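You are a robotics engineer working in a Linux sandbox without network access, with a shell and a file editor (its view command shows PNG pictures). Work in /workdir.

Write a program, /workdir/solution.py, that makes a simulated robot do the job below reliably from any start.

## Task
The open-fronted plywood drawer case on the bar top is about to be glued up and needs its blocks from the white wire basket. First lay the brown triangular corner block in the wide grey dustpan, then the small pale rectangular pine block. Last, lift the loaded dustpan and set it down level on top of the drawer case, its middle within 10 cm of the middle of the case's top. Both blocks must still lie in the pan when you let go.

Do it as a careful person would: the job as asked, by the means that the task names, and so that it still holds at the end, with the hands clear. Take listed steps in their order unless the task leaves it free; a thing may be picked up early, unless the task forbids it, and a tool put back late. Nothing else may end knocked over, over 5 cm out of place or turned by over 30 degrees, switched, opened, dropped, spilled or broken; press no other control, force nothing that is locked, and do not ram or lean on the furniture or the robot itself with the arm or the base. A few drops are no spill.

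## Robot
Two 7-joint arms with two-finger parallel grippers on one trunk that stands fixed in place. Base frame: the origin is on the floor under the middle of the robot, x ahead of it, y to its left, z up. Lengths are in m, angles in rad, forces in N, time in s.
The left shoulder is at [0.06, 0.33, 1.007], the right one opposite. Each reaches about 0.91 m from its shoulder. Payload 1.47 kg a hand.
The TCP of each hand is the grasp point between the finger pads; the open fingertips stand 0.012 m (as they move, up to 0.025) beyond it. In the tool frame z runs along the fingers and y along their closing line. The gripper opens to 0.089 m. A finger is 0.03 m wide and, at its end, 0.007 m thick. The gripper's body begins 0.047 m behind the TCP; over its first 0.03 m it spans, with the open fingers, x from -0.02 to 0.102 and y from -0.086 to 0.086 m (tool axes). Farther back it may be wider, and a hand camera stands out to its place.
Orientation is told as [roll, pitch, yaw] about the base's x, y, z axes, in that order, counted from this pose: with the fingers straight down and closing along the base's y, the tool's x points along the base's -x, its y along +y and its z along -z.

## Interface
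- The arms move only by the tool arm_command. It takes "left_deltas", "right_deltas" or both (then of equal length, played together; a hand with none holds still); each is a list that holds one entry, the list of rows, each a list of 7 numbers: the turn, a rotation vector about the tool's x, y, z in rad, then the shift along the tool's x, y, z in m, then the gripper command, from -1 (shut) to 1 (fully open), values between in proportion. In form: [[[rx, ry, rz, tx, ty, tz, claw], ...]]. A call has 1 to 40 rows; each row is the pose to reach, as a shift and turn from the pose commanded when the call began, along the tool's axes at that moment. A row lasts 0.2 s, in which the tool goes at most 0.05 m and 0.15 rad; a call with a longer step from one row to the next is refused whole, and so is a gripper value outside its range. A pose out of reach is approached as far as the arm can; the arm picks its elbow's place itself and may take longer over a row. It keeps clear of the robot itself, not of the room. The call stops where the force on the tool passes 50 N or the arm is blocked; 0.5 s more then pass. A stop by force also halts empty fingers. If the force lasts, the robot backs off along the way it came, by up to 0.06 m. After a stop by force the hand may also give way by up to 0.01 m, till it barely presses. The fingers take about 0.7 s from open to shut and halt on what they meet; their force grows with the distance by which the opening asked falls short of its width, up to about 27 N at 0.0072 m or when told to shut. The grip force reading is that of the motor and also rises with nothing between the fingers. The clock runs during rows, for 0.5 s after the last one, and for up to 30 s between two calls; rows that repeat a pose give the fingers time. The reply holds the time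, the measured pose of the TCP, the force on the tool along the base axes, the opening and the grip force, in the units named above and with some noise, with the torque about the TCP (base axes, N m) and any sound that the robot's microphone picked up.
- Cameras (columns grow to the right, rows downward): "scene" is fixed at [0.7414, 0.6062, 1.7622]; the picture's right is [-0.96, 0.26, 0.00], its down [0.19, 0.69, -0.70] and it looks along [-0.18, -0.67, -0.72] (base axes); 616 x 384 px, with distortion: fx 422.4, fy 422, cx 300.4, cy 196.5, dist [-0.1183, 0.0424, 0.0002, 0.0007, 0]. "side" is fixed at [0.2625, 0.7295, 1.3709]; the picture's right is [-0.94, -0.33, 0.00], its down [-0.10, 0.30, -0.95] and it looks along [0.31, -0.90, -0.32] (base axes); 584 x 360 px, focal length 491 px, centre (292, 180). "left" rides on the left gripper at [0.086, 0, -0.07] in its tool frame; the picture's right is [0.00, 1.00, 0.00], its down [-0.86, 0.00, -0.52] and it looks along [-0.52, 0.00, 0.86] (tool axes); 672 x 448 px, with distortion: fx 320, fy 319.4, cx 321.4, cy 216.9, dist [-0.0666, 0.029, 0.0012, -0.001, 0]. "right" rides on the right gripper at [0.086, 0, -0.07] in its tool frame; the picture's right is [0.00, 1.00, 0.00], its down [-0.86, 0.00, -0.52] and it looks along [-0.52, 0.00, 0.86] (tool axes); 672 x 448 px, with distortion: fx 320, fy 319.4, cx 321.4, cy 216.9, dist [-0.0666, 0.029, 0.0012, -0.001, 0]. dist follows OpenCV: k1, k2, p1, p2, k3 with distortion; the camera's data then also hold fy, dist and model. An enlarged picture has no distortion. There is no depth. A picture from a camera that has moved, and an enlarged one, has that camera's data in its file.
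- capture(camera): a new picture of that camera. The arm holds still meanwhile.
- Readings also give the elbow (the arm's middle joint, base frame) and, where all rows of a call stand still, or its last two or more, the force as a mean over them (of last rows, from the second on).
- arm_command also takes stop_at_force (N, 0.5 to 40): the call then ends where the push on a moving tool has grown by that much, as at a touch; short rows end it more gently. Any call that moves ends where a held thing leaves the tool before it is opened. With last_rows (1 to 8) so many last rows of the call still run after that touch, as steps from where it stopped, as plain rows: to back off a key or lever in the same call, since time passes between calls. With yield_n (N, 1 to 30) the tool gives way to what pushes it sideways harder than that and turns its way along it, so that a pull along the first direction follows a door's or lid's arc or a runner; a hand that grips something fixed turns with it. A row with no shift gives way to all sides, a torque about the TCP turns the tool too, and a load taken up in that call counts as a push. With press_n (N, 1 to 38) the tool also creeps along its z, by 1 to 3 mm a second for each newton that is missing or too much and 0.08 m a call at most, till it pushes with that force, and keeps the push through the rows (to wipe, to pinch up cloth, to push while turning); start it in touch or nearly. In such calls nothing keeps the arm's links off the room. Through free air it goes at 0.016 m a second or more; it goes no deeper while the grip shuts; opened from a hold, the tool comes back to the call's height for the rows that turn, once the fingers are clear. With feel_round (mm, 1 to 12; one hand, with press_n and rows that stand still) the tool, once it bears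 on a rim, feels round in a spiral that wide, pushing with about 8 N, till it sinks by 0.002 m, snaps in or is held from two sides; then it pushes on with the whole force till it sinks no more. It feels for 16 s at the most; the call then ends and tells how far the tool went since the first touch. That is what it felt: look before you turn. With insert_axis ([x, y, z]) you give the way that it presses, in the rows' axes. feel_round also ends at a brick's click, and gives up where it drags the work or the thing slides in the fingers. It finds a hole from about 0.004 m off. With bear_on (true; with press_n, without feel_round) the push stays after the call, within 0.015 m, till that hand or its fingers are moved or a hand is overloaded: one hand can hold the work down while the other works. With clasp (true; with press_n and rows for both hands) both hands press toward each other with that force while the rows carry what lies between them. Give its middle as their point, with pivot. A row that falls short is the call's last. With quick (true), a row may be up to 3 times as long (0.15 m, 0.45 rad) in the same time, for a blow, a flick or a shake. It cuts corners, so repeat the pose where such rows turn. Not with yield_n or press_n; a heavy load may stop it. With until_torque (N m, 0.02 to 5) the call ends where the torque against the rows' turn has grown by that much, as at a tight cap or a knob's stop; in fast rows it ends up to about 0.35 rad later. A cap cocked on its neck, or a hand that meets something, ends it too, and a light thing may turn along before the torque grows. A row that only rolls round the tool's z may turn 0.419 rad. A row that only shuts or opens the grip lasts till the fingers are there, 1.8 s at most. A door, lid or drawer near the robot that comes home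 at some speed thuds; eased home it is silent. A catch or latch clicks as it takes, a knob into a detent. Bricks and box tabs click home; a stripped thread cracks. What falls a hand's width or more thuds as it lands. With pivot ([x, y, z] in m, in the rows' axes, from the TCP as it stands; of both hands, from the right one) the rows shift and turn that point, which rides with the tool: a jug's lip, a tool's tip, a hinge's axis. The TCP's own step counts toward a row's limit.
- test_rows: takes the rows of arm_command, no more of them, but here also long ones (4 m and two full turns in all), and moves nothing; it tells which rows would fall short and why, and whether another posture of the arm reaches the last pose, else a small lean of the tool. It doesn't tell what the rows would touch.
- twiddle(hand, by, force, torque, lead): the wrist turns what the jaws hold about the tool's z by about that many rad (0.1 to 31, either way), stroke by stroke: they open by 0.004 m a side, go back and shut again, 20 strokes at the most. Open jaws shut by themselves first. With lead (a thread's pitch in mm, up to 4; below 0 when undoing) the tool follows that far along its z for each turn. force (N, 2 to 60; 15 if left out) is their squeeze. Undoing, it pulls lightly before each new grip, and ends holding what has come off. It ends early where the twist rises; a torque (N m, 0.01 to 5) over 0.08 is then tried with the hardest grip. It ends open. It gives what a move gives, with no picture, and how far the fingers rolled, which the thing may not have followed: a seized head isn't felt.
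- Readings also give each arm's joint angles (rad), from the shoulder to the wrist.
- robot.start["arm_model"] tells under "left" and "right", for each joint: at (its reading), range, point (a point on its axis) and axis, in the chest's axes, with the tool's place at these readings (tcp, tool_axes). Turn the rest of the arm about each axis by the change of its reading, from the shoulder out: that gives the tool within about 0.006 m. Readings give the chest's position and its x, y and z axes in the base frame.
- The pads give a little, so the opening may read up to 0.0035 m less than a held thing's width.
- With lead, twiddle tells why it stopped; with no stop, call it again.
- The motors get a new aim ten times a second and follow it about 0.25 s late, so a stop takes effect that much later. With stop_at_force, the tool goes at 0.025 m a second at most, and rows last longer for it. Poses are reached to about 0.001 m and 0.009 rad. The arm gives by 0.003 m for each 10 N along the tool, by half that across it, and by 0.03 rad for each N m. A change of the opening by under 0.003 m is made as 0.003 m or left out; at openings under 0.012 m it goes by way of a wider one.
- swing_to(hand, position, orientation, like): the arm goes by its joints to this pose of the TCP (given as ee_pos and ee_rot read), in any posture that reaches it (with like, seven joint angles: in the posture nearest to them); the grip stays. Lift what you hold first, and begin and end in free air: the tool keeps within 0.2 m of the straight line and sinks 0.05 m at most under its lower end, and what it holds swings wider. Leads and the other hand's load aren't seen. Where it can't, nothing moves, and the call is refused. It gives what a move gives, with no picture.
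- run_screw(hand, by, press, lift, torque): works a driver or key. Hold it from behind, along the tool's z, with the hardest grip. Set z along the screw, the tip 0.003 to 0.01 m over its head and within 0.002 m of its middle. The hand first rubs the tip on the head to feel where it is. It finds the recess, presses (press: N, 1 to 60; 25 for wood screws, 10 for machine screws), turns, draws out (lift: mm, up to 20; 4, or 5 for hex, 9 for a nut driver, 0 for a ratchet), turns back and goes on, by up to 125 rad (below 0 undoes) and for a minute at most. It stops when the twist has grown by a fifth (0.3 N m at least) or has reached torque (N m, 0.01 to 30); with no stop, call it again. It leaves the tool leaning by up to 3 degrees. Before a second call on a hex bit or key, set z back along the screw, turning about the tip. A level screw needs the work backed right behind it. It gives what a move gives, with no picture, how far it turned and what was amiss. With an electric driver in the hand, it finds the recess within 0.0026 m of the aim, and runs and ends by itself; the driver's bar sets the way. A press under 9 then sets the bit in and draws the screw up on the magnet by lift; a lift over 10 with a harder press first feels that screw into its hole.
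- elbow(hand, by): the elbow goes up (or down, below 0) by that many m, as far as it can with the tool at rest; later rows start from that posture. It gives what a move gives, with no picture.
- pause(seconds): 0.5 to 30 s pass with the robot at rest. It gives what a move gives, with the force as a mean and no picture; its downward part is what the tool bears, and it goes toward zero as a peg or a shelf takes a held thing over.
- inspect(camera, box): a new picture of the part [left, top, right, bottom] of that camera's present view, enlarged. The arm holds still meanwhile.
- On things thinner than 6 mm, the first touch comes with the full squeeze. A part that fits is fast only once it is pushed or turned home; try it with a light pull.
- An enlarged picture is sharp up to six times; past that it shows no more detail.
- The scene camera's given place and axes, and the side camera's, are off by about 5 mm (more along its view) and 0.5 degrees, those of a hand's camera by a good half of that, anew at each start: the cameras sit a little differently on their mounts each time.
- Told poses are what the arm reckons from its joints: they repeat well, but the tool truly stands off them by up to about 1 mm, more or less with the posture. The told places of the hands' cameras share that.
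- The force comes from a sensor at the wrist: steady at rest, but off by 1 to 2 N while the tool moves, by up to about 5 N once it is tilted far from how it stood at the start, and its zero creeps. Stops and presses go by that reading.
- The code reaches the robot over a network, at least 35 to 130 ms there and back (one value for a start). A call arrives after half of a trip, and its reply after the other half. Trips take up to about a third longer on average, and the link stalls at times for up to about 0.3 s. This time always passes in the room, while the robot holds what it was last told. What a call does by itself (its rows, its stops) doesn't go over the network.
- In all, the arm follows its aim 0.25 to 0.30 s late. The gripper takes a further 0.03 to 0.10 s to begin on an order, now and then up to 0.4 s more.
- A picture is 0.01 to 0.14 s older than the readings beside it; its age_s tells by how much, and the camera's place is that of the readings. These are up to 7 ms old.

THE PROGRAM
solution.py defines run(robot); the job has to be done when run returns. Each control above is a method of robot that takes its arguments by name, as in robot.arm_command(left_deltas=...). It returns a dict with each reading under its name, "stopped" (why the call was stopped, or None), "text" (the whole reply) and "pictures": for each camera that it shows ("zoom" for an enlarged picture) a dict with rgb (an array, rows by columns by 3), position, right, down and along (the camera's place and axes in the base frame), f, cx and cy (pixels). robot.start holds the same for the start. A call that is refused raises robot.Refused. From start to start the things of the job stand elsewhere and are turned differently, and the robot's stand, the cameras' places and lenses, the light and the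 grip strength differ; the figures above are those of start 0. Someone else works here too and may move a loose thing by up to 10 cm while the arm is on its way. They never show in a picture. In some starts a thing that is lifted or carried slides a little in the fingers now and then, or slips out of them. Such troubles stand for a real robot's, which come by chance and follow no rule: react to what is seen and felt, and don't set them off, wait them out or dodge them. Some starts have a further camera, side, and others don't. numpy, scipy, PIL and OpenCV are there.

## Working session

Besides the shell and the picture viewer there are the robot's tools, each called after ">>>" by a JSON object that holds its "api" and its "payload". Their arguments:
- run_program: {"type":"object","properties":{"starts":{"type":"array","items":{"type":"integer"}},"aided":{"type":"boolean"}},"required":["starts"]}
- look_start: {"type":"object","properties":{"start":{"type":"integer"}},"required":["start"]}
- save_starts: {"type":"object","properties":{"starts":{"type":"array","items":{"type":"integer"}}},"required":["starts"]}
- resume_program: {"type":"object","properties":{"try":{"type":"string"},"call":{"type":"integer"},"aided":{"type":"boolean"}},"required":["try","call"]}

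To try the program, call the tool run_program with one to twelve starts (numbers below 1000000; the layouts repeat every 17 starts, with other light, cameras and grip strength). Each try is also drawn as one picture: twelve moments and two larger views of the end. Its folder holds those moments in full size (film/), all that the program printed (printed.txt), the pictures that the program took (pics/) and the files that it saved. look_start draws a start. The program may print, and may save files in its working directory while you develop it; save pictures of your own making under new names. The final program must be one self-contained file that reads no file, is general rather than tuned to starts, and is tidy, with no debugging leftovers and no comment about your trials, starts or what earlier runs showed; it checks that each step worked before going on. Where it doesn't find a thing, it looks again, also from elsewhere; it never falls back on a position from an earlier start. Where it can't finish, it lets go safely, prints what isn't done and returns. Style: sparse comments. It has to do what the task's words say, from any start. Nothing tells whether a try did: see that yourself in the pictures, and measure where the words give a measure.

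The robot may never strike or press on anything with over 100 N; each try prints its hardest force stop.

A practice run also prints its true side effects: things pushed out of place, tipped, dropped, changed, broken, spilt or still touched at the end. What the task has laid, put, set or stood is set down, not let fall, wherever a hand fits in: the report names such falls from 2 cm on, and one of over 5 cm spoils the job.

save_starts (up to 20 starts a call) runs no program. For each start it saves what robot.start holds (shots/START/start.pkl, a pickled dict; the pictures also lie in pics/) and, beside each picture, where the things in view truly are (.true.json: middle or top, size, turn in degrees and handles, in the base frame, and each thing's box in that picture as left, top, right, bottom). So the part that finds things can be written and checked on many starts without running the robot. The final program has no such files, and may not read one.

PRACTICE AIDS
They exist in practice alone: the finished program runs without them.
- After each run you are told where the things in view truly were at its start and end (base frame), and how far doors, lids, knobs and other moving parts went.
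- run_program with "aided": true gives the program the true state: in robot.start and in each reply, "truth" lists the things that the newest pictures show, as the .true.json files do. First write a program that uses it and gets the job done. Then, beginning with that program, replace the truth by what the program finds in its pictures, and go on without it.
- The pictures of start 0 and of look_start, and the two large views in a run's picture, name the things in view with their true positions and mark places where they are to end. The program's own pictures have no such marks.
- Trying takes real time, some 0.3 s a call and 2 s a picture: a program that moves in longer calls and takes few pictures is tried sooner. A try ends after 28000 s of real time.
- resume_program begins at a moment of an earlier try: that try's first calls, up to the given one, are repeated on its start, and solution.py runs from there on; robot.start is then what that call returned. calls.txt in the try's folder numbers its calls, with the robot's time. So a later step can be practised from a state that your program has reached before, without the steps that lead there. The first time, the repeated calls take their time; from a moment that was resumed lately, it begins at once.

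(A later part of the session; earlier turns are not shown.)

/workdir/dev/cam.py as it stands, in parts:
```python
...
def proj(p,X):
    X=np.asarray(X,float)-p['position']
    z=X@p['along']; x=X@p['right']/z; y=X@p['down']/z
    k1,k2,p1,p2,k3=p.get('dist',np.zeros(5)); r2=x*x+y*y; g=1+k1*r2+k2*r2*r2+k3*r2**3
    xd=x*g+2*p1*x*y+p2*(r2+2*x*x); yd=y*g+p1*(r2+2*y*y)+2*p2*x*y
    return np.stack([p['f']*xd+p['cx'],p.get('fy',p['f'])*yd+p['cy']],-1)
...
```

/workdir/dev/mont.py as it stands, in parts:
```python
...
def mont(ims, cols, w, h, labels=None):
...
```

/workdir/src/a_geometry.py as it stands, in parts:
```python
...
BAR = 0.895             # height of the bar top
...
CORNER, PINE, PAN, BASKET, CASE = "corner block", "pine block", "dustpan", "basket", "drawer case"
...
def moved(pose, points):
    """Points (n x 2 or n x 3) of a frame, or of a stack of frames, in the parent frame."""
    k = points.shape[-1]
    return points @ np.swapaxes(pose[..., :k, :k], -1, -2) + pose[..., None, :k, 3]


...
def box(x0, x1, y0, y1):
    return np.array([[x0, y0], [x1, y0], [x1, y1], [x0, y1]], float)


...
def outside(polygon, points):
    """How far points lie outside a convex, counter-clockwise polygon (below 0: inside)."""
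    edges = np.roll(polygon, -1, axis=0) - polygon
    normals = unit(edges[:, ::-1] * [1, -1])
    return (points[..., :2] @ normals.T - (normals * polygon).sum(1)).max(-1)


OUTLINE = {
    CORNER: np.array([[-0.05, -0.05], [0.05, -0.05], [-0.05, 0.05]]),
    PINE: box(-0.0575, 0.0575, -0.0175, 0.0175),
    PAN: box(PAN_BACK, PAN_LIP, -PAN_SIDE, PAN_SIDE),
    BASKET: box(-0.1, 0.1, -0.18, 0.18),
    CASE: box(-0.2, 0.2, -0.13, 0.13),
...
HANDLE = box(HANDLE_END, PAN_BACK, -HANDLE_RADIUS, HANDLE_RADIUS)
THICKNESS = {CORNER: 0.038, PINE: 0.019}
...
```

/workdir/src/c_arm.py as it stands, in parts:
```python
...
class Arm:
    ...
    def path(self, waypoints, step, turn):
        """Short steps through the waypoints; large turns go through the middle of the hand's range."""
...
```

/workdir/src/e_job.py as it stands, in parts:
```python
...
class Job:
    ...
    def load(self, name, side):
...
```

View /workdir/dev/m1.png

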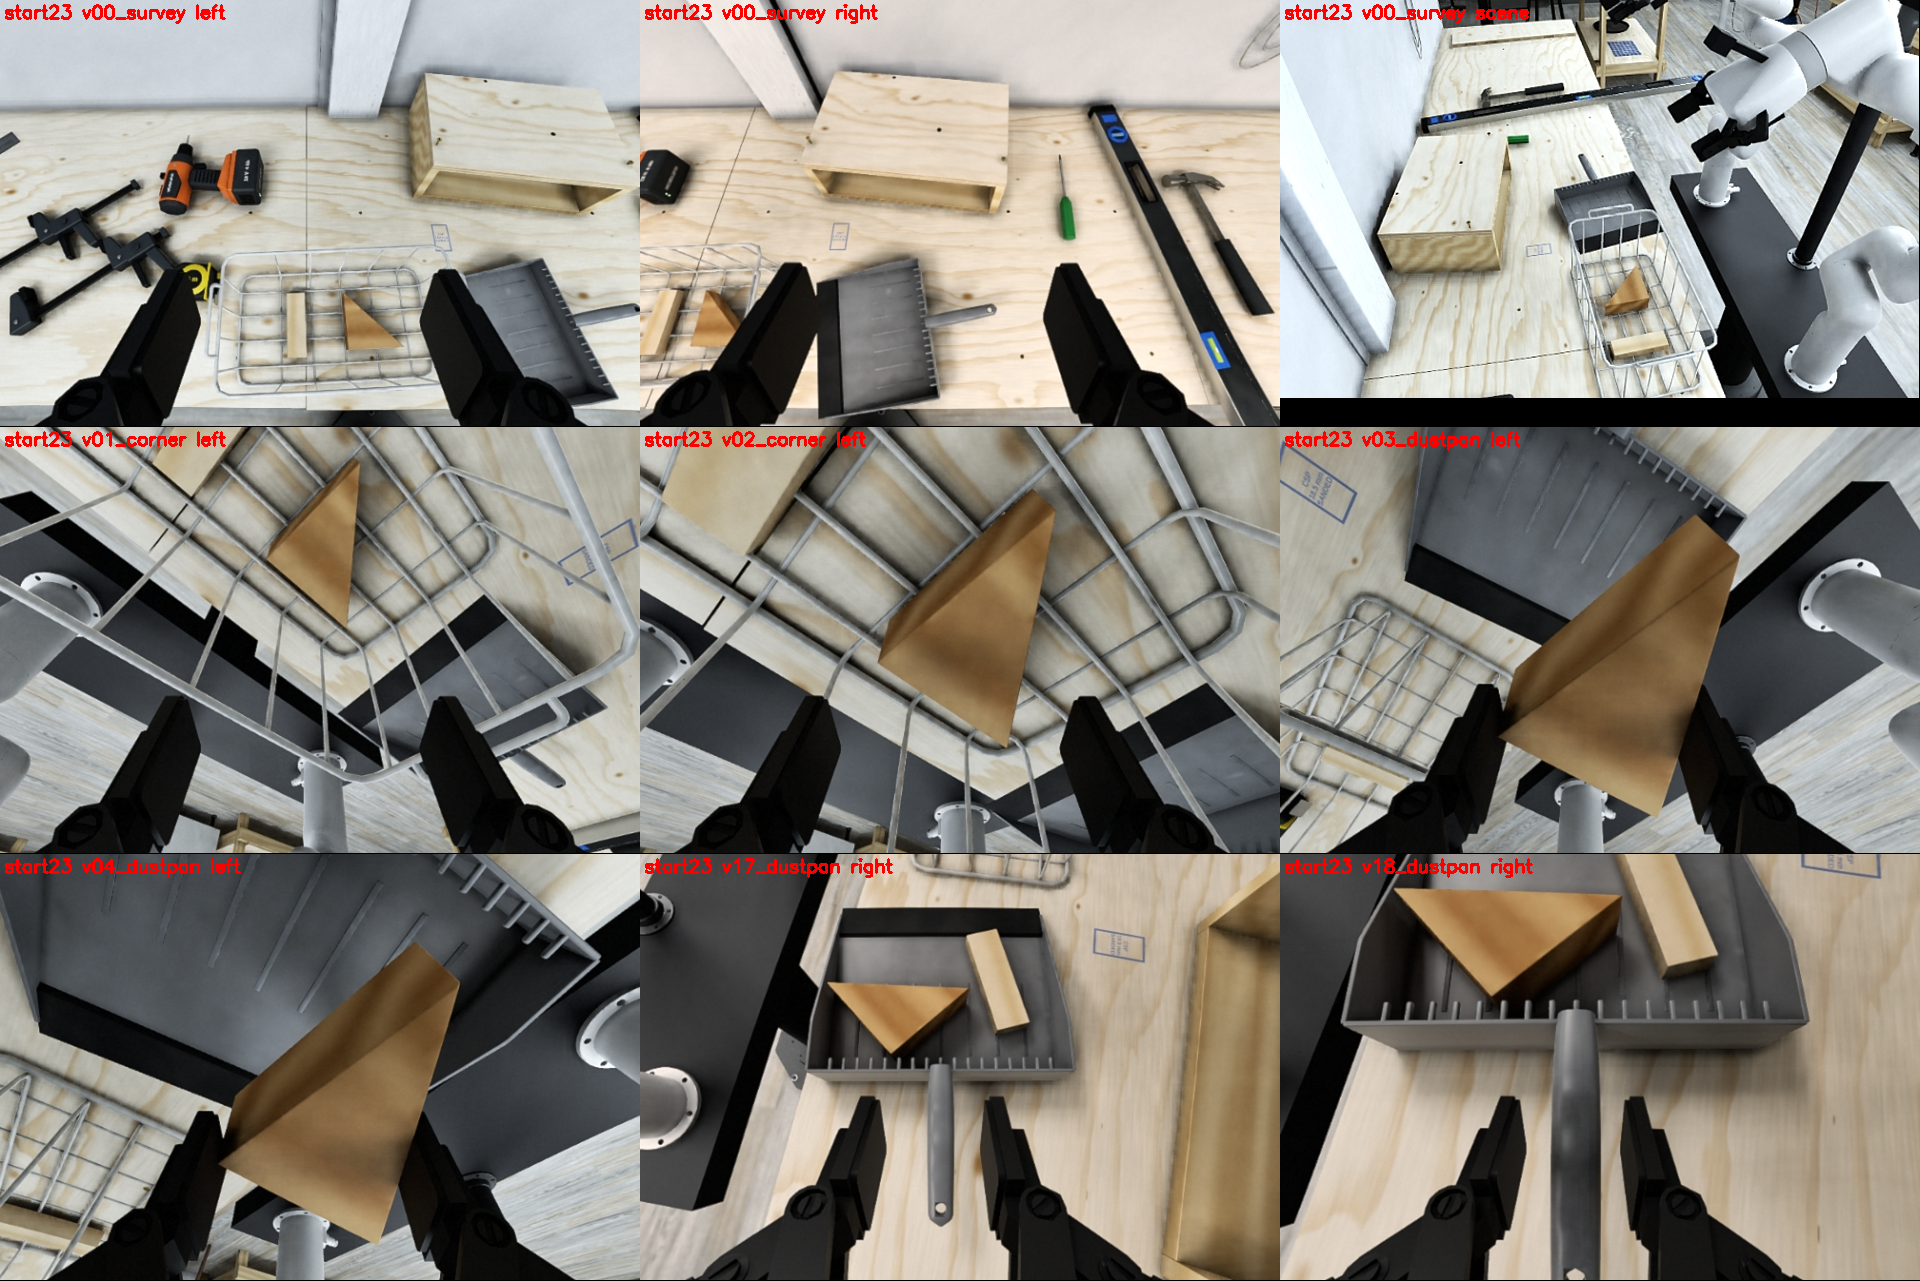

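```bash
cd /workdir; cat > dev/data.py <<'EOF'
import glob, pickle, numpy as np, os
NAMES={'corner block':'corner block','pine block':'pine block','dustpan':'dustpan','freezer basket':'basket','plywood drawer case':'drawer case'}
def runs(pat='01[0-4]_*'):
    return [r for r in sorted(glob.glob('/workdir/runs/'+pat)) if glob.glob(r+'/v00*.pkl')]
def views(run):
    for f in sorted(glob.glob(run+'/v*.pkl')):
        d=pickle.load(open(f,'rb')); d['file']=f; d['T']={NAMES[t['name']]:t for t in d['truth'] if t['name'] in NAMES}; yield d
EOF
cat > dev/s1.py <<'EOF'
import sys; sys.path.insert(0,'dev')
from data import *; from cam import proj
exec(open('src/a_geometry.py').read())
def feats(rgb):
    lg=np.log(cv2.GaussianBlur(rgb.astype(np.float32),(0,0),0.8)+8)
    return np.dstack([lg.mean(2), lg[...,0]*0.5+lg[...,1]*0.5-lg[...,2], lg[...,0]-lg[...,1]])
def samp(F,p,X):
    uv=proj(p,X); ok=(uv[:,0]>2)&(uv[:,0]<F.shape[1]-3)&(uv[:,1]>2)&(uv[:,1]<F.shape[0]-3)
    v=F[uv[ok,1].astype(int),uv[ok,0].astype(int)]; return v
def grid(poly,z,m=0.004):
    g=np.array([[x,y,z] for x in np.arange(poly[:,0].min(),poly[:,0].max(),0.004) for y in np.arange(poly[:,1].min(),poly[:,1].max(),0.004)])
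    return g[outside(poly,g)<-m]
for r in runs():
    d=next(views(r))
    for c in ('left','right','scene'):
        p=d['pictures'][c]; F=feats(p['rgb'])
        v=samp(F,p,grid(box(0.45,1.0,-0.8,0.8),BAR)[::7]); v=v[v[:,0]>np.median(v[:,0])-0.2]; w=np.median(v,0)
        s=f"{r[-11:]} {c:5} wood {np.exp(w[0]):.0f} {w[1]:.2f} {w[2]:.2f} sd{v[:,1].std():.2f}"
        for n,poly,z in ((CORNER,OUTLINE[CORNER],.038),(PINE,OUTLINE[PINE],.019),(PAN,box(0,.12,-.1,.1),.003),(PAN,box(.13,.17,-.1,.1),.003),(CASE,OUTLINE[CASE],.14)):
            u=samp(F,p,moved(d['known'][n],grid(poly,z)))
            if len(u)>20: u=np.median(u,0)-w; s+=f" | {n[:4]} {u[0]:+.2f} {u[1]:+.2f} {u[2]:+.2f}"
            else: s+=' | '+' '*22
        print(s)
EOF
python3 dev/s1.py
```

```text
/010_start0 left  wood 203 0.12 0.06 sd0.06 | corn -0.41 +0.49 +0.21 | pine -0.07 +0.16 +0.05 | dust -0.49 -0.11 -0.04 | dust -1.90 -0.06 -0.02 | draw +0.02 -0.01 -0.01
/010_start0 right wood 204 0.08 0.03 sd0.06 | corn -0.37 +0.37 +0.16 | pine -0.07 +0.11 +0.04 | dust -0.49 -0.11 -0.04 | dust -1.87 -0.07 -0.02 | draw +0.04 -0.01 -0.01
/010_start0 scene wood 229 0.09 0.04 sd0.03 | corn -0.41 +0.47 +0.21 | pine -0.07 +0.13 +0.05 | dust -0.50 -0.10 -0.04 | dust -1.80 -0.06 -0.02 | draw +0.02 -0.01 -0.00
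/010_start2 left  wood 215 0.07 0.01 sd0.07 | corn -0.39 +0.48 +0.21 | pine -0.07 +0.16 +0.05 | dust -0.41 -0.09 -0.03 | dust -1.72 -0.06 -0.01 | draw +0.02 -0.02 -0.01
/010_start2 right wood 220 0.09 0.06 sd0.05 | corn -0.38 +0.41 +0.18 | pine -0.04 +0.13 +0.04 | dust -0.43 -0.10 -0.03 | dust -1.85 -0.06 -0.00 | draw +0.03 -0.02 -0.01
/010_start2 scene wood 212 0.10 0.05 sd0.04 | corn -0.46 +0.51 +0.23 | pine -0.09 +0.18 +0.06 | dust -0.42 -0.09 -0.03 | dust -1.20 -0.04 -0.00 | draw +0.02 -0.01 -0.00
/010_start3 left  wood 191 0.07 0.01 sd0.05 | corn -0.41 +0.46 +0.20 | pine -0.08 +0.15 +0.05 | dust -0.52 -0.11 -0.05 | dust -1.95 -0.07 -0.03 | draw +0.01 -0.01 -0.00
/010_start3 right wood 211 0.12 0.07 sd0.06 |                        |                        | dust -0.53 -0.12 -0.05 | dust -1.96 -0.07 -0.02 | draw +0.03 -0.02 -0.01
/010_start3 scene wood 216 0.05 0.04 sd0.05 | corn -0.49 +0.52 +0.24 | pine -0.08 +0.16 +0.06 | dust -0.56 -0.09 -0.03 | dust -0.11 -0.10 -0.04 | draw +0.02 -0.01 -0.00
012_start18 left  wood 210 0.04 -0.01 sd0.05 | corn -0.33 +0.42 +0.17 | pine -0.03 +0.09 +0.04 | dust -0.54 -0.12 -0.05 | dust +0.03 -0.01 -0.00 | draw +0.02 -0.01 -0.00
012_start18 right wood 212 0.01 -0.01 sd0.04 | corn -0.35 +0.45 +0.19 | pine -0.08 +0.14 +0.05 | dust -0.47 -0.12 -0.05 | dust -1.79 -0.10 -0.05 | draw +0.05 -0.00 -0.00
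012_start18 scene wood 179 0.11 0.06 sd0.06 | corn -0.46 +0.20 +0.11 | pine -0.05 +0.05 +0.02 | dust -0.57 -0.11 -0.05 | dust -2.00 -0.09 -0.04 | draw +0.06 +0.00 +0.00
012_start22 left  wood 206 0.03 0.02 sd0.05 | corn -0.50 +0.47 +0.23 | pine -0.09 +0.15 +0.06 | dust -0.62 -0.16 -0.07 | dust -2.01 -0.17 -0.07 | draw +0.04 -0.01 -0.00
012_start22 right wood 193 0.01 -0.02 sd0.04 | corn -0.44 +0.35 +0.16 | pine -0.05 +0.12 +0.05 | dust -0.58 -0.17 -0.07 | dust -1.96 -0.19 -0.09 | draw +0.03 -0.01 -0.00
012_start22 scene wood 178 0.04 0.01 sd0.03 | corn -0.52 +0.44 +0.22 | pine -0.09 +0.15 +0.06 | dust -0.60 -0.16 -0.07 | dust -1.86 -0.16 -0.07 | draw +0.03 -0.01 -0.00
013_start18 left  wood 213 0.03 -0.01 sd0.04 | corn -2.49 -0.04 -0.01 | pine -0.03 +0.11 +0.04 |                        |                        | draw +0.02 -0.01 -0.00
013_start18 right wood 199 0.02 -0.01 sd0.05 | corn -0.48 +0.37 +0.14 | pine -2.60 -0.07 -0.03 | dust -1.89 +0.00 -0.00 | dust -2.28 -0.14 -0.06 | draw +0.04 -0.01 -0.00
013_start18 scene wood 191 0.11 0.06 sd0.04 | corn -0.52 +0.19 +0.09 | pine -0.06 +0.04 +0.02 | dust -0.55 -0.12 -0.05 | dust -1.92 -0.08 -0.04 | draw +0.00 -0.00 -0.00
013_start21 left  wood 196 0.12 0.07 sd0.05 | corn -2.29 +0.05 +0.03 | pine -2.24 -0.01 +0.02 | dust -0.67 -0.12 -0.05 | dust -2.02 -0.06 -0.02 | draw +0.00 -0.01 -0.00
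013_start21 right wood 204 0.05 0.03 sd0.05 |                        |                        | dust -2.03 -0.12 -0.05 | dust -2.10 -0.07 -0.03 | draw -0.01 -0.01 -0.00
013_start21 scene wood 225 0.06 0.02 sd0.05 | corn -0.36 +0.46 +0.20 | pine -0.01 +0.14 +0.05 | dust -0.65 -0.13 -0.06 | dust -2.17 -0.08 -0.04 | draw -0.01 -0.01 -0.00
013_start22 left  wood 198 0.03 0.02 sd0.04 | corn -0.40 +0.45 +0.21 | pine -0.03 +0.13 +0.05 | dust -0.51 -0.16 -0.07 | dust -1.91 -0.17 -0.08 | draw -0.00 -0.01 -0.00
013_start22 right wood 202 0.01 -0.02 sd0.03 | corn -0.30 +0.43 +0.19 |                        | dust -0.48 -0.17 -0.08 | dust -1.87 -0.18 -0.09 | draw -0.01 -0.01 -0.00
013_start22 scene wood 178 0.04 0.01 sd0.03 | corn -0.39 +0.44 +0.21 | pine -0.01 +0.12 +0.05 | dust -0.52 -0.16 -0.07 | dust -1.79 -0.16 -0.07 | draw +0.00 -0.00 -0.00
014_start23 left  wood 210 0.06 0.01 sd0.04 | corn -0.47 +0.49 +0.22 | pine -0.10 +0.16 +0.06 | dust -0.50 -0.14 -0.07 | dust -2.05 -0.02 -0.02 | draw +0.03 -0.01 -0.00
014_start23 right wood 216 0.14 0.07 sd0.04 | corn -0.43 +0.47 +0.21 | pine -0.02 +0.10 +0.04 | dust -0.48 -0.14 -0.06 | dust -1.66 -0.11 -0.05 | draw +0.02 -0.01 -0.00
014_start23 scene wood 230 0.04 -0.01 sd0.03 | corn -0.47 +0.45 +0.21 | pine -0.05 +0.11 +0.04 | dust -0.48 -0.13 -0.06 | dust -1.64 -0.12 -0.06 | draw +0.02 -0.01 -0.00
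014_start24 left  wood 227 0.11 0.05 sd0.07 | corn -0.42 +0.47 +0.21 | pine -0.05 +0.13 +0.05 | dust -0.44 -0.11 -0.04 | dust -2.13 -0.09 -0.02 | draw +0.03 -0.01 -0.00
014_start24 right wood 205 0.03 -0.02 sd0.05 | corn -0.38 +0.46 +0.20 | pine -0.01 +0.08 +0.03 | dust -0.46 -0.12 -0.04 | dust -1.74 -0.09 -0.03 | draw +0.01 -0.01 -0.00
014_start24 scene wood 219 0.07 0.03 sd0.06 | corn -0.37 +0.40 +0.18 | pine +0.02 +0.06 +0.02 | dust -0.50 -0.11 -0.04 | dust -1.11 -0.09 -0.03 | draw +0.01 -0.01 -0.00
014_start25 left  wood 217 0.10 0.04 sd0.06 | corn -0.40 +0.47 +0.21 | pine -0.00 +0.10 +0.04 | dust -0.46 -0.14 -0.06 | dust -1.65 -0.12 -0.05 | draw +0.00 -0.01 -0.00
014_start25 right wood 209 0.08 0.03 sd0.05 | corn -0.38 +0.44 +0.19 | pine -0.03 +0.13 +0.05 | dust -0.48 -0.14 -0.06 | dust -1.76 -0.12 -0.05 | draw +0.00 -0.01 -0.00
014_start25 scene wood 208 0.00 -0.04 sd0.03 | corn -0.39 +0.44 +0.20 | pine +0.01 +0.08 +0.03 | dust -0.52 -0.13 -0.06 | dust -1.67 -0.14 -0.06 | draw +0.00 -0.01 -0.00
014_start26 left  wood 195 0.08 0.03 sd0.06 | corn -0.42 +0.48 +0.21 | pine -0.02 +0.10 +0.04 | dust -0.39 -0.12 -0.05 | dust -1.44 -0.11 -0.04 | draw +0.02 -0.01 -0.00
014_start26 right wood 211 0.06 0.03 sd0.05 | corn -0.41 +0.46 +0.21 | pine -0.06 +0.15 +0.05 | dust -0.37 -0.12 -0.05 | dust -1.40 -0.11 -0.04 | draw +0.03 -0.01 -0.00
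014_start26 scene wood 213 0.05 0.02 sd0.04 | corn -0.42 +0.46 +0.21 | pine -0.03 +0.14 +0.05 | dust -0.39 -0.12 -0.05 | dust -1.36 -0.10 -0.03 | draw +0.01 -0.01 -0.00
014_start27 left  wood 210 0.09 0.04 sd0.06 | corn -0.44 +0.49 +0.22 | pine -0.07 +0.15 +0.05 | dust -0.44 -0.12 -0.05 | dust -1.76 -0.09 -0.04 | draw +0.04 -0.01 -0.00
014_start27 right wood 191 0.12 0.07 sd0.04 | corn -0.48 +0.49 +0.22 | pine -0.10 +0.14 +0.05 | dust -0.45 -0.12 -0.05 | dust -1.80 -0.09 -0.03 | draw +0.04 -0.01 -0.01
014_start27 scene wood 217 0.02 -0.02 sd0.04 | corn -0.43 +0.44 +0.20 | pine -0.03 +0.09 +0.03 | dust -0.53 -0.12 -0.05 | dust -1.63 -0.12 -0.05 | draw +0.03 -0.01 -0.00
014_start29 left  wood 205 0.03 0.01 sd0.04 | corn -2.01 -0.02 -0.00 | pine -0.46 +0.07 +0.03 | dust -1.80 -0.14 -0.05 | dust -2.05 -0.14 -0.06 | draw +0.00 -0.01 -0.01
014_start29 right wood 232 0.00 -0.00 sd0.04 |                        |                        | dust -1.95 -0.15 -0.06 | dust -2.10 -0.16 -0.06 | draw +0.01 -0.01 -0.00
014_start29 scene wood 204 0.05 0.02 sd0.03 | corn -0.34 +0.26 +0.12 | pine -0.05 +0.07 +0.03 | dust -0.53 -0.15 -0.06 | dust -2.05 -0.14 -0.06 | draw +0.01 -0.01 -0.00
014_start30 left  wood 227 0.05 -0.01 sd0.05 | corn -0.48 +0.51 +0.23 | pine -0.05 +0.11 +0.04 | dust -0.45 -0.11 -0.05 | dust -1.62 -0.08 -0.04 | draw +0.03 -0.01 -0.00
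014_start30 right wood 208 0.11 0.04 sd0.05 | corn -0.43 +0.50 +0.22 | pine -0.05 +0.12 +0.04 | dust -0.43 -0.11 -0.05 | dust -1.64 -0.08 -0.04 | draw +0.03 -0.01 -0.01
014_start30 scene wood 203 0.12 0.05 sd0.04 | corn -0.48 +0.51 +0.23 | pine -0.09 +0.17 +0.06 | dust -0.48 -0.11 -0.04 | dust -1.67 -0.06 -0.02 | draw +0.02 -0.00 -0.00
014_start31 left  wood 180 0.05 0.01 sd0.06 | corn -0.43 +0.47 +0.21 | pine -0.04 +0.14 +0.05 | dust -0.52 -0.14 -0.06 | dust -1.93 -0.11 -0.05 | draw +0.02 -0.01 -0.00
014_start31 right wood 199 0.06 0.01 sd0.06 | corn -0.40 +0.46 +0.21 | pine +0.03 +0.09 +0.04 | dust -0.49 -0.14 -0.06 | dust -1.89 -0.12 -0.05 | draw +0.01 -0.01 -0.00
014_start31 scene wood 209 0.11 0.06 sd0.03 | corn -0.47 +0.48 +0.22 | pine -0.06 +0.14 +0.05 | dust -0.54 -0.14 -0.06 | dust -1.84 -0.11 -0.05 | draw +0.03 -0.01 -0.00
014_start32 left  wood 214 0.03 0.02 sd0.04 | corn -2.68 -0.05 -0.02 | pine -0.07 +0.16 +0.06 | dust -0.65 -0.15 -0.06 | dust -2.15 -0.16 -0.08 | draw +0.01 -0.00 -0.00
014_start32 right wood 193 0.02 0.00 sd0.04 | corn -2.00 -0.02 -0.00 | pine -2.24 -0.23 -0.10 | dust -0.54 -0.15 -0.07 | dust -2.05 -0.16 -0.08 | draw +0.03 -0.01 -0.00
014_start32 scene wood 198 0.04 0.01 sd0.04 | corn -0.48 +0.46 +0.21 | pine -0.14 +0.14 +0.06 | dust -0.53 -0.16 -0.07 | dust -2.09 -0.14 -0.07 | draw +0.03 -0.01 -0.00
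014_start33 left  wood 208 0.06 0.02 sd0.04 | corn -0.42 +0.46 +0.20 | pine -0.03 +0.10 +0.04 | dust -0.46 -0.14 -0.07 | dust -1.64 -0.11 -0.06 | draw +0.02 -0.01 -0.00
014_start33 right wood 191 0.04 -0.03 sd0.04 | corn -0.36 +0.44 +0.19 | pine +0.00 +0.09 +0.04 | dust -0.46 -0.14 -0.07 | dust -1.67 -0.13 -0.07 | draw +0.01 -0.01 -0.00
014_start33 scene wood 191 0.04 -0.01 sd0.03 | corn -0.42 +0.46 +0.20 | pine -0.04 +0.15 +0.06 | dust -0.45 -0.13 -0.07 | dust -1.59 -0.14 -0.07 | draw -0.00 -0.00 -0.00
```

```bash
cd /workdir; cat > dev/ov0.py <<'EOF'
import sys; sys.path.insert(0,'dev')
from data import *; from cam import proj; from mont import mont
exec(open('src/a_geometry.py').read())
def loop(P,z): return [((*P[i],z),(*P[(i+1)%len(P)],z)) for i in range(len(P))]
L={}
L[BASKET]=loop(box(-.1,.1,-.18,.18),.152)+loop(box(-.1,.1,-.18,.18),.003)+[((x,-.18,.004),(x,.18,.004)) for x in (-.067,-.022,.022,.067)]+[((-.1,y,.003),(.1,y,.003)) for y in np.arange(-.15,.16,.06)]+[((s*.1,y,.003),(s*.1,y,.152)) for y in np.arange(-.15,.16,.06) for s in (-1,1)]+[((x,s*.18,.003),(x,s*.18,.152)) for x in (-.067,-.022,.022,.067) for s in (-1,1)]
prof=[(-.043,0),(.1715,0),(.1715,.003),(0.02,.05),(-.043,.05)]
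L[PAN]=[((a[0],s*.1225,a[1]),(b[0],s*.1225,b[1])) for a,b in zip(prof,prof[1:]+prof[:1]) for s in (-1,1)]+[((x,-.1225,z),(x,.1225,z)) for x,z in ((-.043,0),(-.043,.05),(.1715,0.001),(.128,.003))]+loop(HANDLE,.047)
L[CASE]=loop(OUTLINE[CASE],0)+loop(OUTLINE[CASE],.14)
for n in (CORNER,PINE): L[n]=loop(OUTLINE[n],0)+loop(OUTLINE[n],THICKNESS[n])
ims=[]
for a in sys.argv[1:]:
    f,c=a.split(':'); d=pickle.load(open(f,'rb')); p=d['pictures'][c]; S=1.5; im=cv2.resize(p['rgb'][:,:,::-1],None,fx=S,fy=S,interpolation=cv2.INTER_CUBIC)
    for n in L:
        for A,B in L[n]:
            X=moved(d['known'][n],np.linspace(A,B,14)); Z=(X-p['position'])
            ok=(Z@p['along'])>0.55*np.linalg.norm(Z,axis=1)
            for u in (proj(p,X[ok])+.5)*S-.5: cv2.circle(im,(int(round(u[0])),int(round(u[1]))),1,(0,0,255),-1)
    ims.append(im)
cv2.imwrite('dev/m1.png',mont(ims,2,1008,672,['']*len(ims)))
EOF
R=runs/014_start23; python3 dev/ov0.py $R/v00_survey.pkl:left $R/v01_corner.pkl:left $R/v17_dustpan.pkl:right $R/v14_dustpan.pkl:left
```

```text
(no output)
```

View /workdir/dev/m1.png

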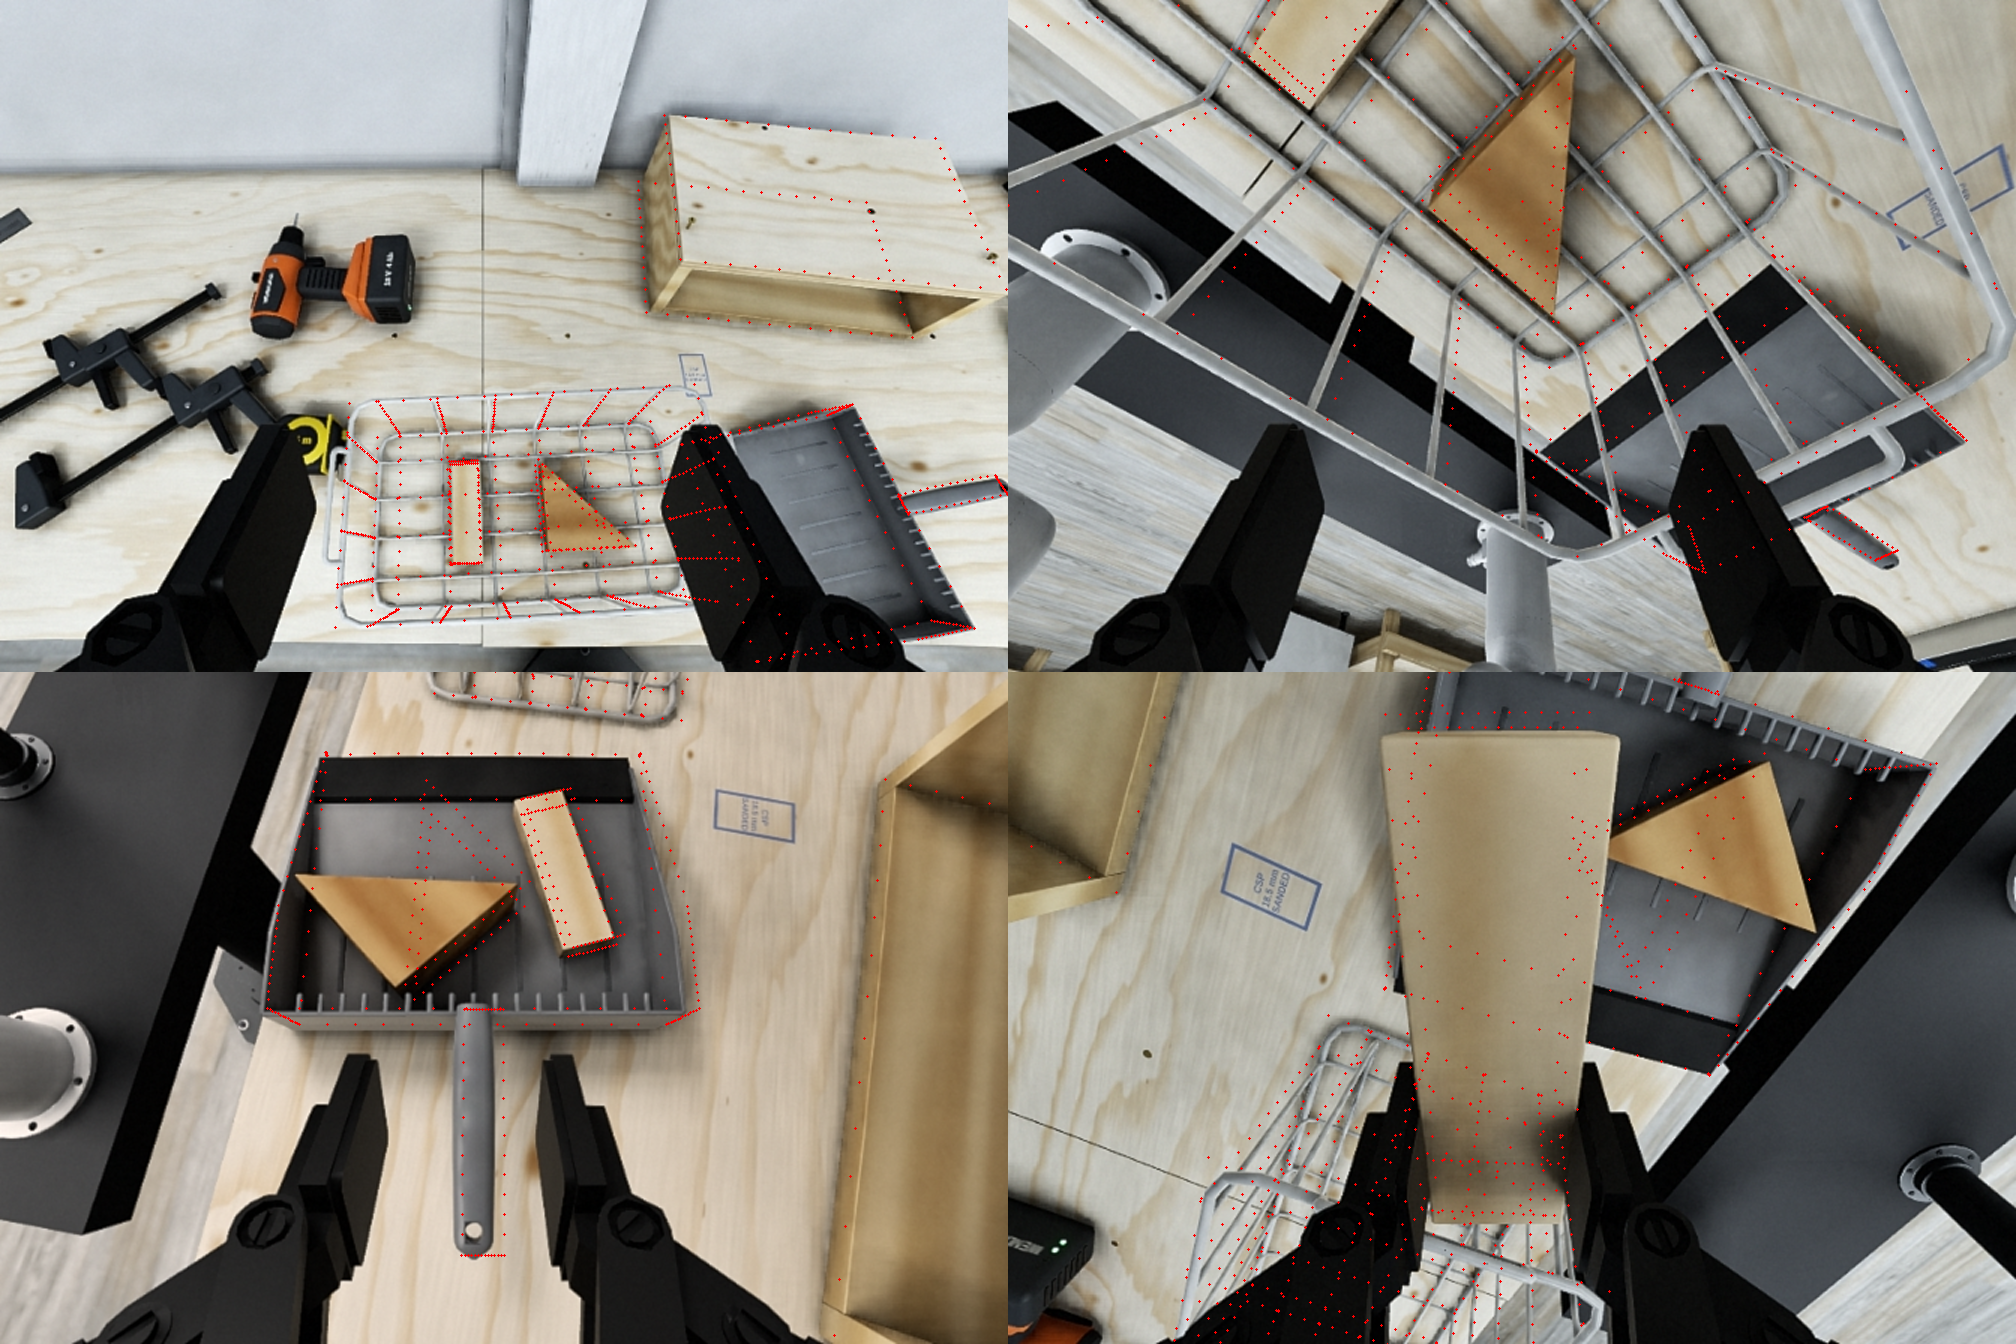

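```bash
cd /workdir; cat > dev/s2.py <<'EOF'
import sys; sys.path.insert(0,'dev')
from data import *
for f in sorted(glob.glob('shots/*/start.pkl')):
    s=pickle.load(open(f,'rb'))
    print(f.split('/')[1],[(c,p['rgb'].shape[:2],round(p['f']),p.get('model'),np.round(p.get('dist',[0])[:2],2).tolist()) for c,p in s['pictures'].items() if c in('left','right','scene')], s['pictures']['scene']['position'].round(2))
for r in runs():
    d=next(views(r)); print(r[-11:],[(c,p['rgb'].shape[:2],round(p['f']),p.get('model'),np.round(p.get('dist',[0])[:2],2).tolist()) for c,p in d['pictures'].items() if c in('left','scene')], d['pictures']['scene']['position'].round(2), (np.linalg.inv(d['arms']['left']['pose'])@[*d['pictures']['left']['position'],1]).round(3))
print(p.keys() if 0 else d['pictures']['left'].keys())
EOF
python3 dev/s2.py
```

```text
0 [('scene', (384, 616), 422, 'radial', [-0.12, 0.04]), ('right', (448, 672), 320, 'radial', [-0.07, 0.03]), ('left', (448, 672), 320, 'radial', [-0.07, 0.03])] [0.74 0.61 1.76]
1 [('scene', (384, 616), 399, 'radial', [-0.12, 0.04]), ('right', (448, 672), 320, 'radial', [-0.07, 0.03]), ('left', (448, 672), 320, 'radial', [-0.07, 0.03])] [0.42 0.61 1.72]
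10 [('scene', (384, 616), 471, 'radial', [-0.12, 0.04]), ('right', (448, 672), 320, 'radial', [-0.07, 0.03]), ('left', (448, 672), 320, 'radial', [-0.07, 0.03])] [0.78 0.88 2.  ]
12 [('scene', (384, 616), 434, 'radial', [-0.12, 0.04]), ('right', (448, 672), 320, 'radial', [-0.07, 0.03]), ('left', (448, 672), 320, 'radial', [-0.07, 0.03])] [0.8  0.88 1.86]
13 [('scene', (384, 616), 413, 'radial', [-0.12, 0.04]), ('right', (448, 672), 320, 'radial', [-0.07, 0.03]), ('left', (448, 672), 320, 'radial', [-0.07, 0.03])] [0.72 0.64 1.81]
14 [('scene', (384, 616), 422, 'radial', [-0.12, 0.04]), ('right', (448, 672), 320, 'radial', [-0.07, 0.03]), ('left', (448, 672), 320, 'radial', [-0.07, 0.03])] [0.86 0.64 1.8 ]
15 [('scene', (384, 616), 333, 'radial', [-0.12, 0.04]), ('right', (448, 672), 320, 'radial', [-0.07, 0.03]), ('left', (448, 672), 320, 'radial', [-0.07, 0.03])] [ 0.8  -0.82  1.88]
16 [('scene', (384, 616), 471, 'radial', [-0.12, 0.04]), ('right', (448, 672), 320, 'radial', [-0.07, 0.03]), ('left', (448, 672), 320, 'radial', [-0.07, 0.03])] [0.83 0.84 2.09]
2 [('scene', (384, 616), 471, 'radial', [-0.12, 0.04]), ('right', (448, 672), 320, 'radial', [-0.07, 0.03]), ('left', (448, 672), 320, 'radial', [-0.07, 0.03])] [0.87 0.9  2.08]
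3 [('scene', (384, 616), 340, 'radial', [-0.12, 0.04]), ('right', (448, 672), 320, 'radial', [-0.07, 0.03]), ('left', (448, 672), 320, 'radial', [-0.07, 0.03])] [0.31 0.98 1.75]
4 [('scene', (384, 616), 400, 'radial', [-0.12, 0.04]), ('right', (448, 672), 320, 'radial', [-0.07, 0.03]), ('left', (448, 672), 320, 'radial', [-0.07, 0.03])] [0.61 0.87 1.91]
5 [('scene', (384, 616), 302, 'radial', [-0.12, 0.04]), ('right', (448, 672), 320, 'radial', [-0.07, 0.03]), ('left', (448, 672), 320, 'radial', [-0.07, 0.03])] [ 0.81 -0.48  1.9 ]
6 [('scene', (384, 616), 370, 'radial', [-0.12, 0.04]), ('right', (448, 672), 320, 'radial', [-0.07, 0.03]), ('left', (448, 672), 320, 'radial', [-0.07, 0.03])] [0.31 0.75 1.62]
7 [('scene', (384, 616), 354, 'radial', [-0.12, 0.04]), ('right', (448, 672), 320, 'radial', [-0.07, 0.03]), ('left', (448, 672), 320, 'radial', [-0.07, 0.03])] [0.32 0.76 1.6 ]
8 [('scene', (384, 616), 471, 'radial', [-0.12, 0.04]), ('right', (448, 672), 320, 'radial', [-0.07, 0.03]), ('left', (448, 672), 320, 'radial', [-0.07, 0.03])] [0.89 0.79 2.11]
9 [('scene', (384, 616), 471, 'radial', [-0.12, 0.04]), ('right', (448, 672), 320, 'radial', [-0.07, 0.03]), ('left', (448, 672), 320, 'radial', [-0.07, 0.03])] [0.93 0.93 1.96]
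/010_start0 [('left', (448, 672), 320, 'radial', [-0.07, 0.03]), ('scene', (384, 616), 422, 'radial', [-0.12, 0.04])] [0.74 0.61 1.76] [ 0.086 -0.001 -0.069  1.   ]
/010_start2 [('left', (448, 672), 320, 'radial', [-0.07, 0.03]), ('scene', (384, 616), 471, 'radial', [-0.12, 0.04])] [0.87 0.9  2.08] [ 0.086  0.001 -0.07   1.   ]
/010_start3 [('left', (448, 672), 320, 'radial', [-0.07, 0.03]), ('scene', (384, 616), 340, 'radial', [-0.12, 0.04])] [0.31 0.98 1.75] [ 0.086 -0.001 -0.07   1.   ]
012_start18 [('left', (448, 672), 320, 'radial', [-0.07, 0.03]), ('scene', (384, 616), 417, 'radial', [-0.12, 0.04])] [ 0.17 -1.02  1.67] [ 0.086  0.001 -0.07   1.   ]
012_start22 [('left', (448, 672), 320, 'radial', [-0.07, 0.03]), ('scene', (384, 616), 410, 'radial', [-0.12, 0.04])] [0.76 0.79 1.68] [ 0.087  0.001 -0.07   1.   ]
013_start18 [('left', (448, 672), 320, 'radial', [-0.07, 0.03]), ('scene', (384, 616), 417, 'radial', [-0.12, 0.04])] [ 0.17 -1.02  1.67] [ 0.086  0.001 -0.071  1.   ]
013_start21 [('left', (448, 672), 320, 'radial', [-0.07, 0.03]), ('scene', (384, 616), 345, 'radial', [-0.12, 0.04])] [0.29 0.84 1.87] [ 0.086  0.001 -0.07   1.   ]
013_start22 [('left', (448, 672), 320, 'radial', [-0.07, 0.03]), ('scene', (384, 616), 410, 'radial', [-0.12, 0.04])] [0.76 0.79 1.68] [ 0.086  0.001 -0.07   1.   ]
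014_start23 [('left', (448, 672), 320, 'radial', [-0.07, 0.03]), ('scene', (384, 616), 428, 'radial', [-0.12, 0.04])] [0.67 0.74 1.72] [ 0.086 -0.    -0.07   1.   ]
014_start24 [('left', (448, 672), 320, 'radial', [-0.07, 0.03]), ('scene', (384, 616), 434, 'radial', [-0.12, 0.04])] [0.77 0.8  1.61] [ 0.086 -0.    -0.07   1.   ]
014_start25 [('left', (448, 672), 320, 'radial', [-0.07, 0.03]), ('scene', (384, 616), 398, 'radial', [-0.12, 0.04])] [0.7  0.68 1.76] [ 0.086 -0.001 -0.07   1.   ]
014_start26 [('left', (448, 672), 320, 'radial', [-0.07, 0.03]), ('scene', (384, 616), 471, 'radial', [-0.12, 0.04])] [0.74 0.89 2.05] [ 0.087  0.001 -0.069  1.   ]
014_start27 [('left', (448, 672), 320, 'radial', [-0.07, 0.03]), ('scene', (384, 616), 389, 'radial', [-0.12, 0.04])] [0.57 0.69 1.68] [ 0.086 -0.001 -0.07   1.   ]
014_start29 [('left', (448, 672), 320, 'radial', [-0.07, 0.03]), ('scene', (384, 616), 366, 'radial', [-0.12, 0.04])] [ 0.61 -0.43  1.86] [ 0.086  0.001 -0.07   1.   ]
014_start30 [('left', (448, 672), 320, 'radial', [-0.07, 0.03]), ('scene', (384, 616), 376, 'radial', [-0.12, 0.04])] [0.53 0.62 1.82] [ 0.087 -0.    -0.069  1.   ]
014_start31 [('left', (448, 672), 320, 'radial', [-0.07, 0.03]), ('scene', (384, 616), 383, 'radial', [-0.12, 0.04])] [0.65 0.65 1.82] [ 0.086 -0.    -0.071  1.   ]
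014_start32 [('left', (448, 672), 320, 'radial', [-0.07, 0.03]), ('scene', (384, 616), 433, 'radial', [-0.12, 0.04])] [0.77 0.53 1.76] [ 0.086  0.001 -0.07   1.   ]
014_start33 [('left', (448, 672), 320, 'radial', [-0.07, 0.03]), ('scene', (384, 616), 397, 'radial', [-0.12, 0.04])] [0.72 0.55 1.9 ] [ 0.086  0.    -0.07   1.   ]
dict_keys(['position', 'right', 'down', 'along', 'f', 'cx', 'cy', 'fy', 'dist', 'model', 'age_s', 'rgb'])
```

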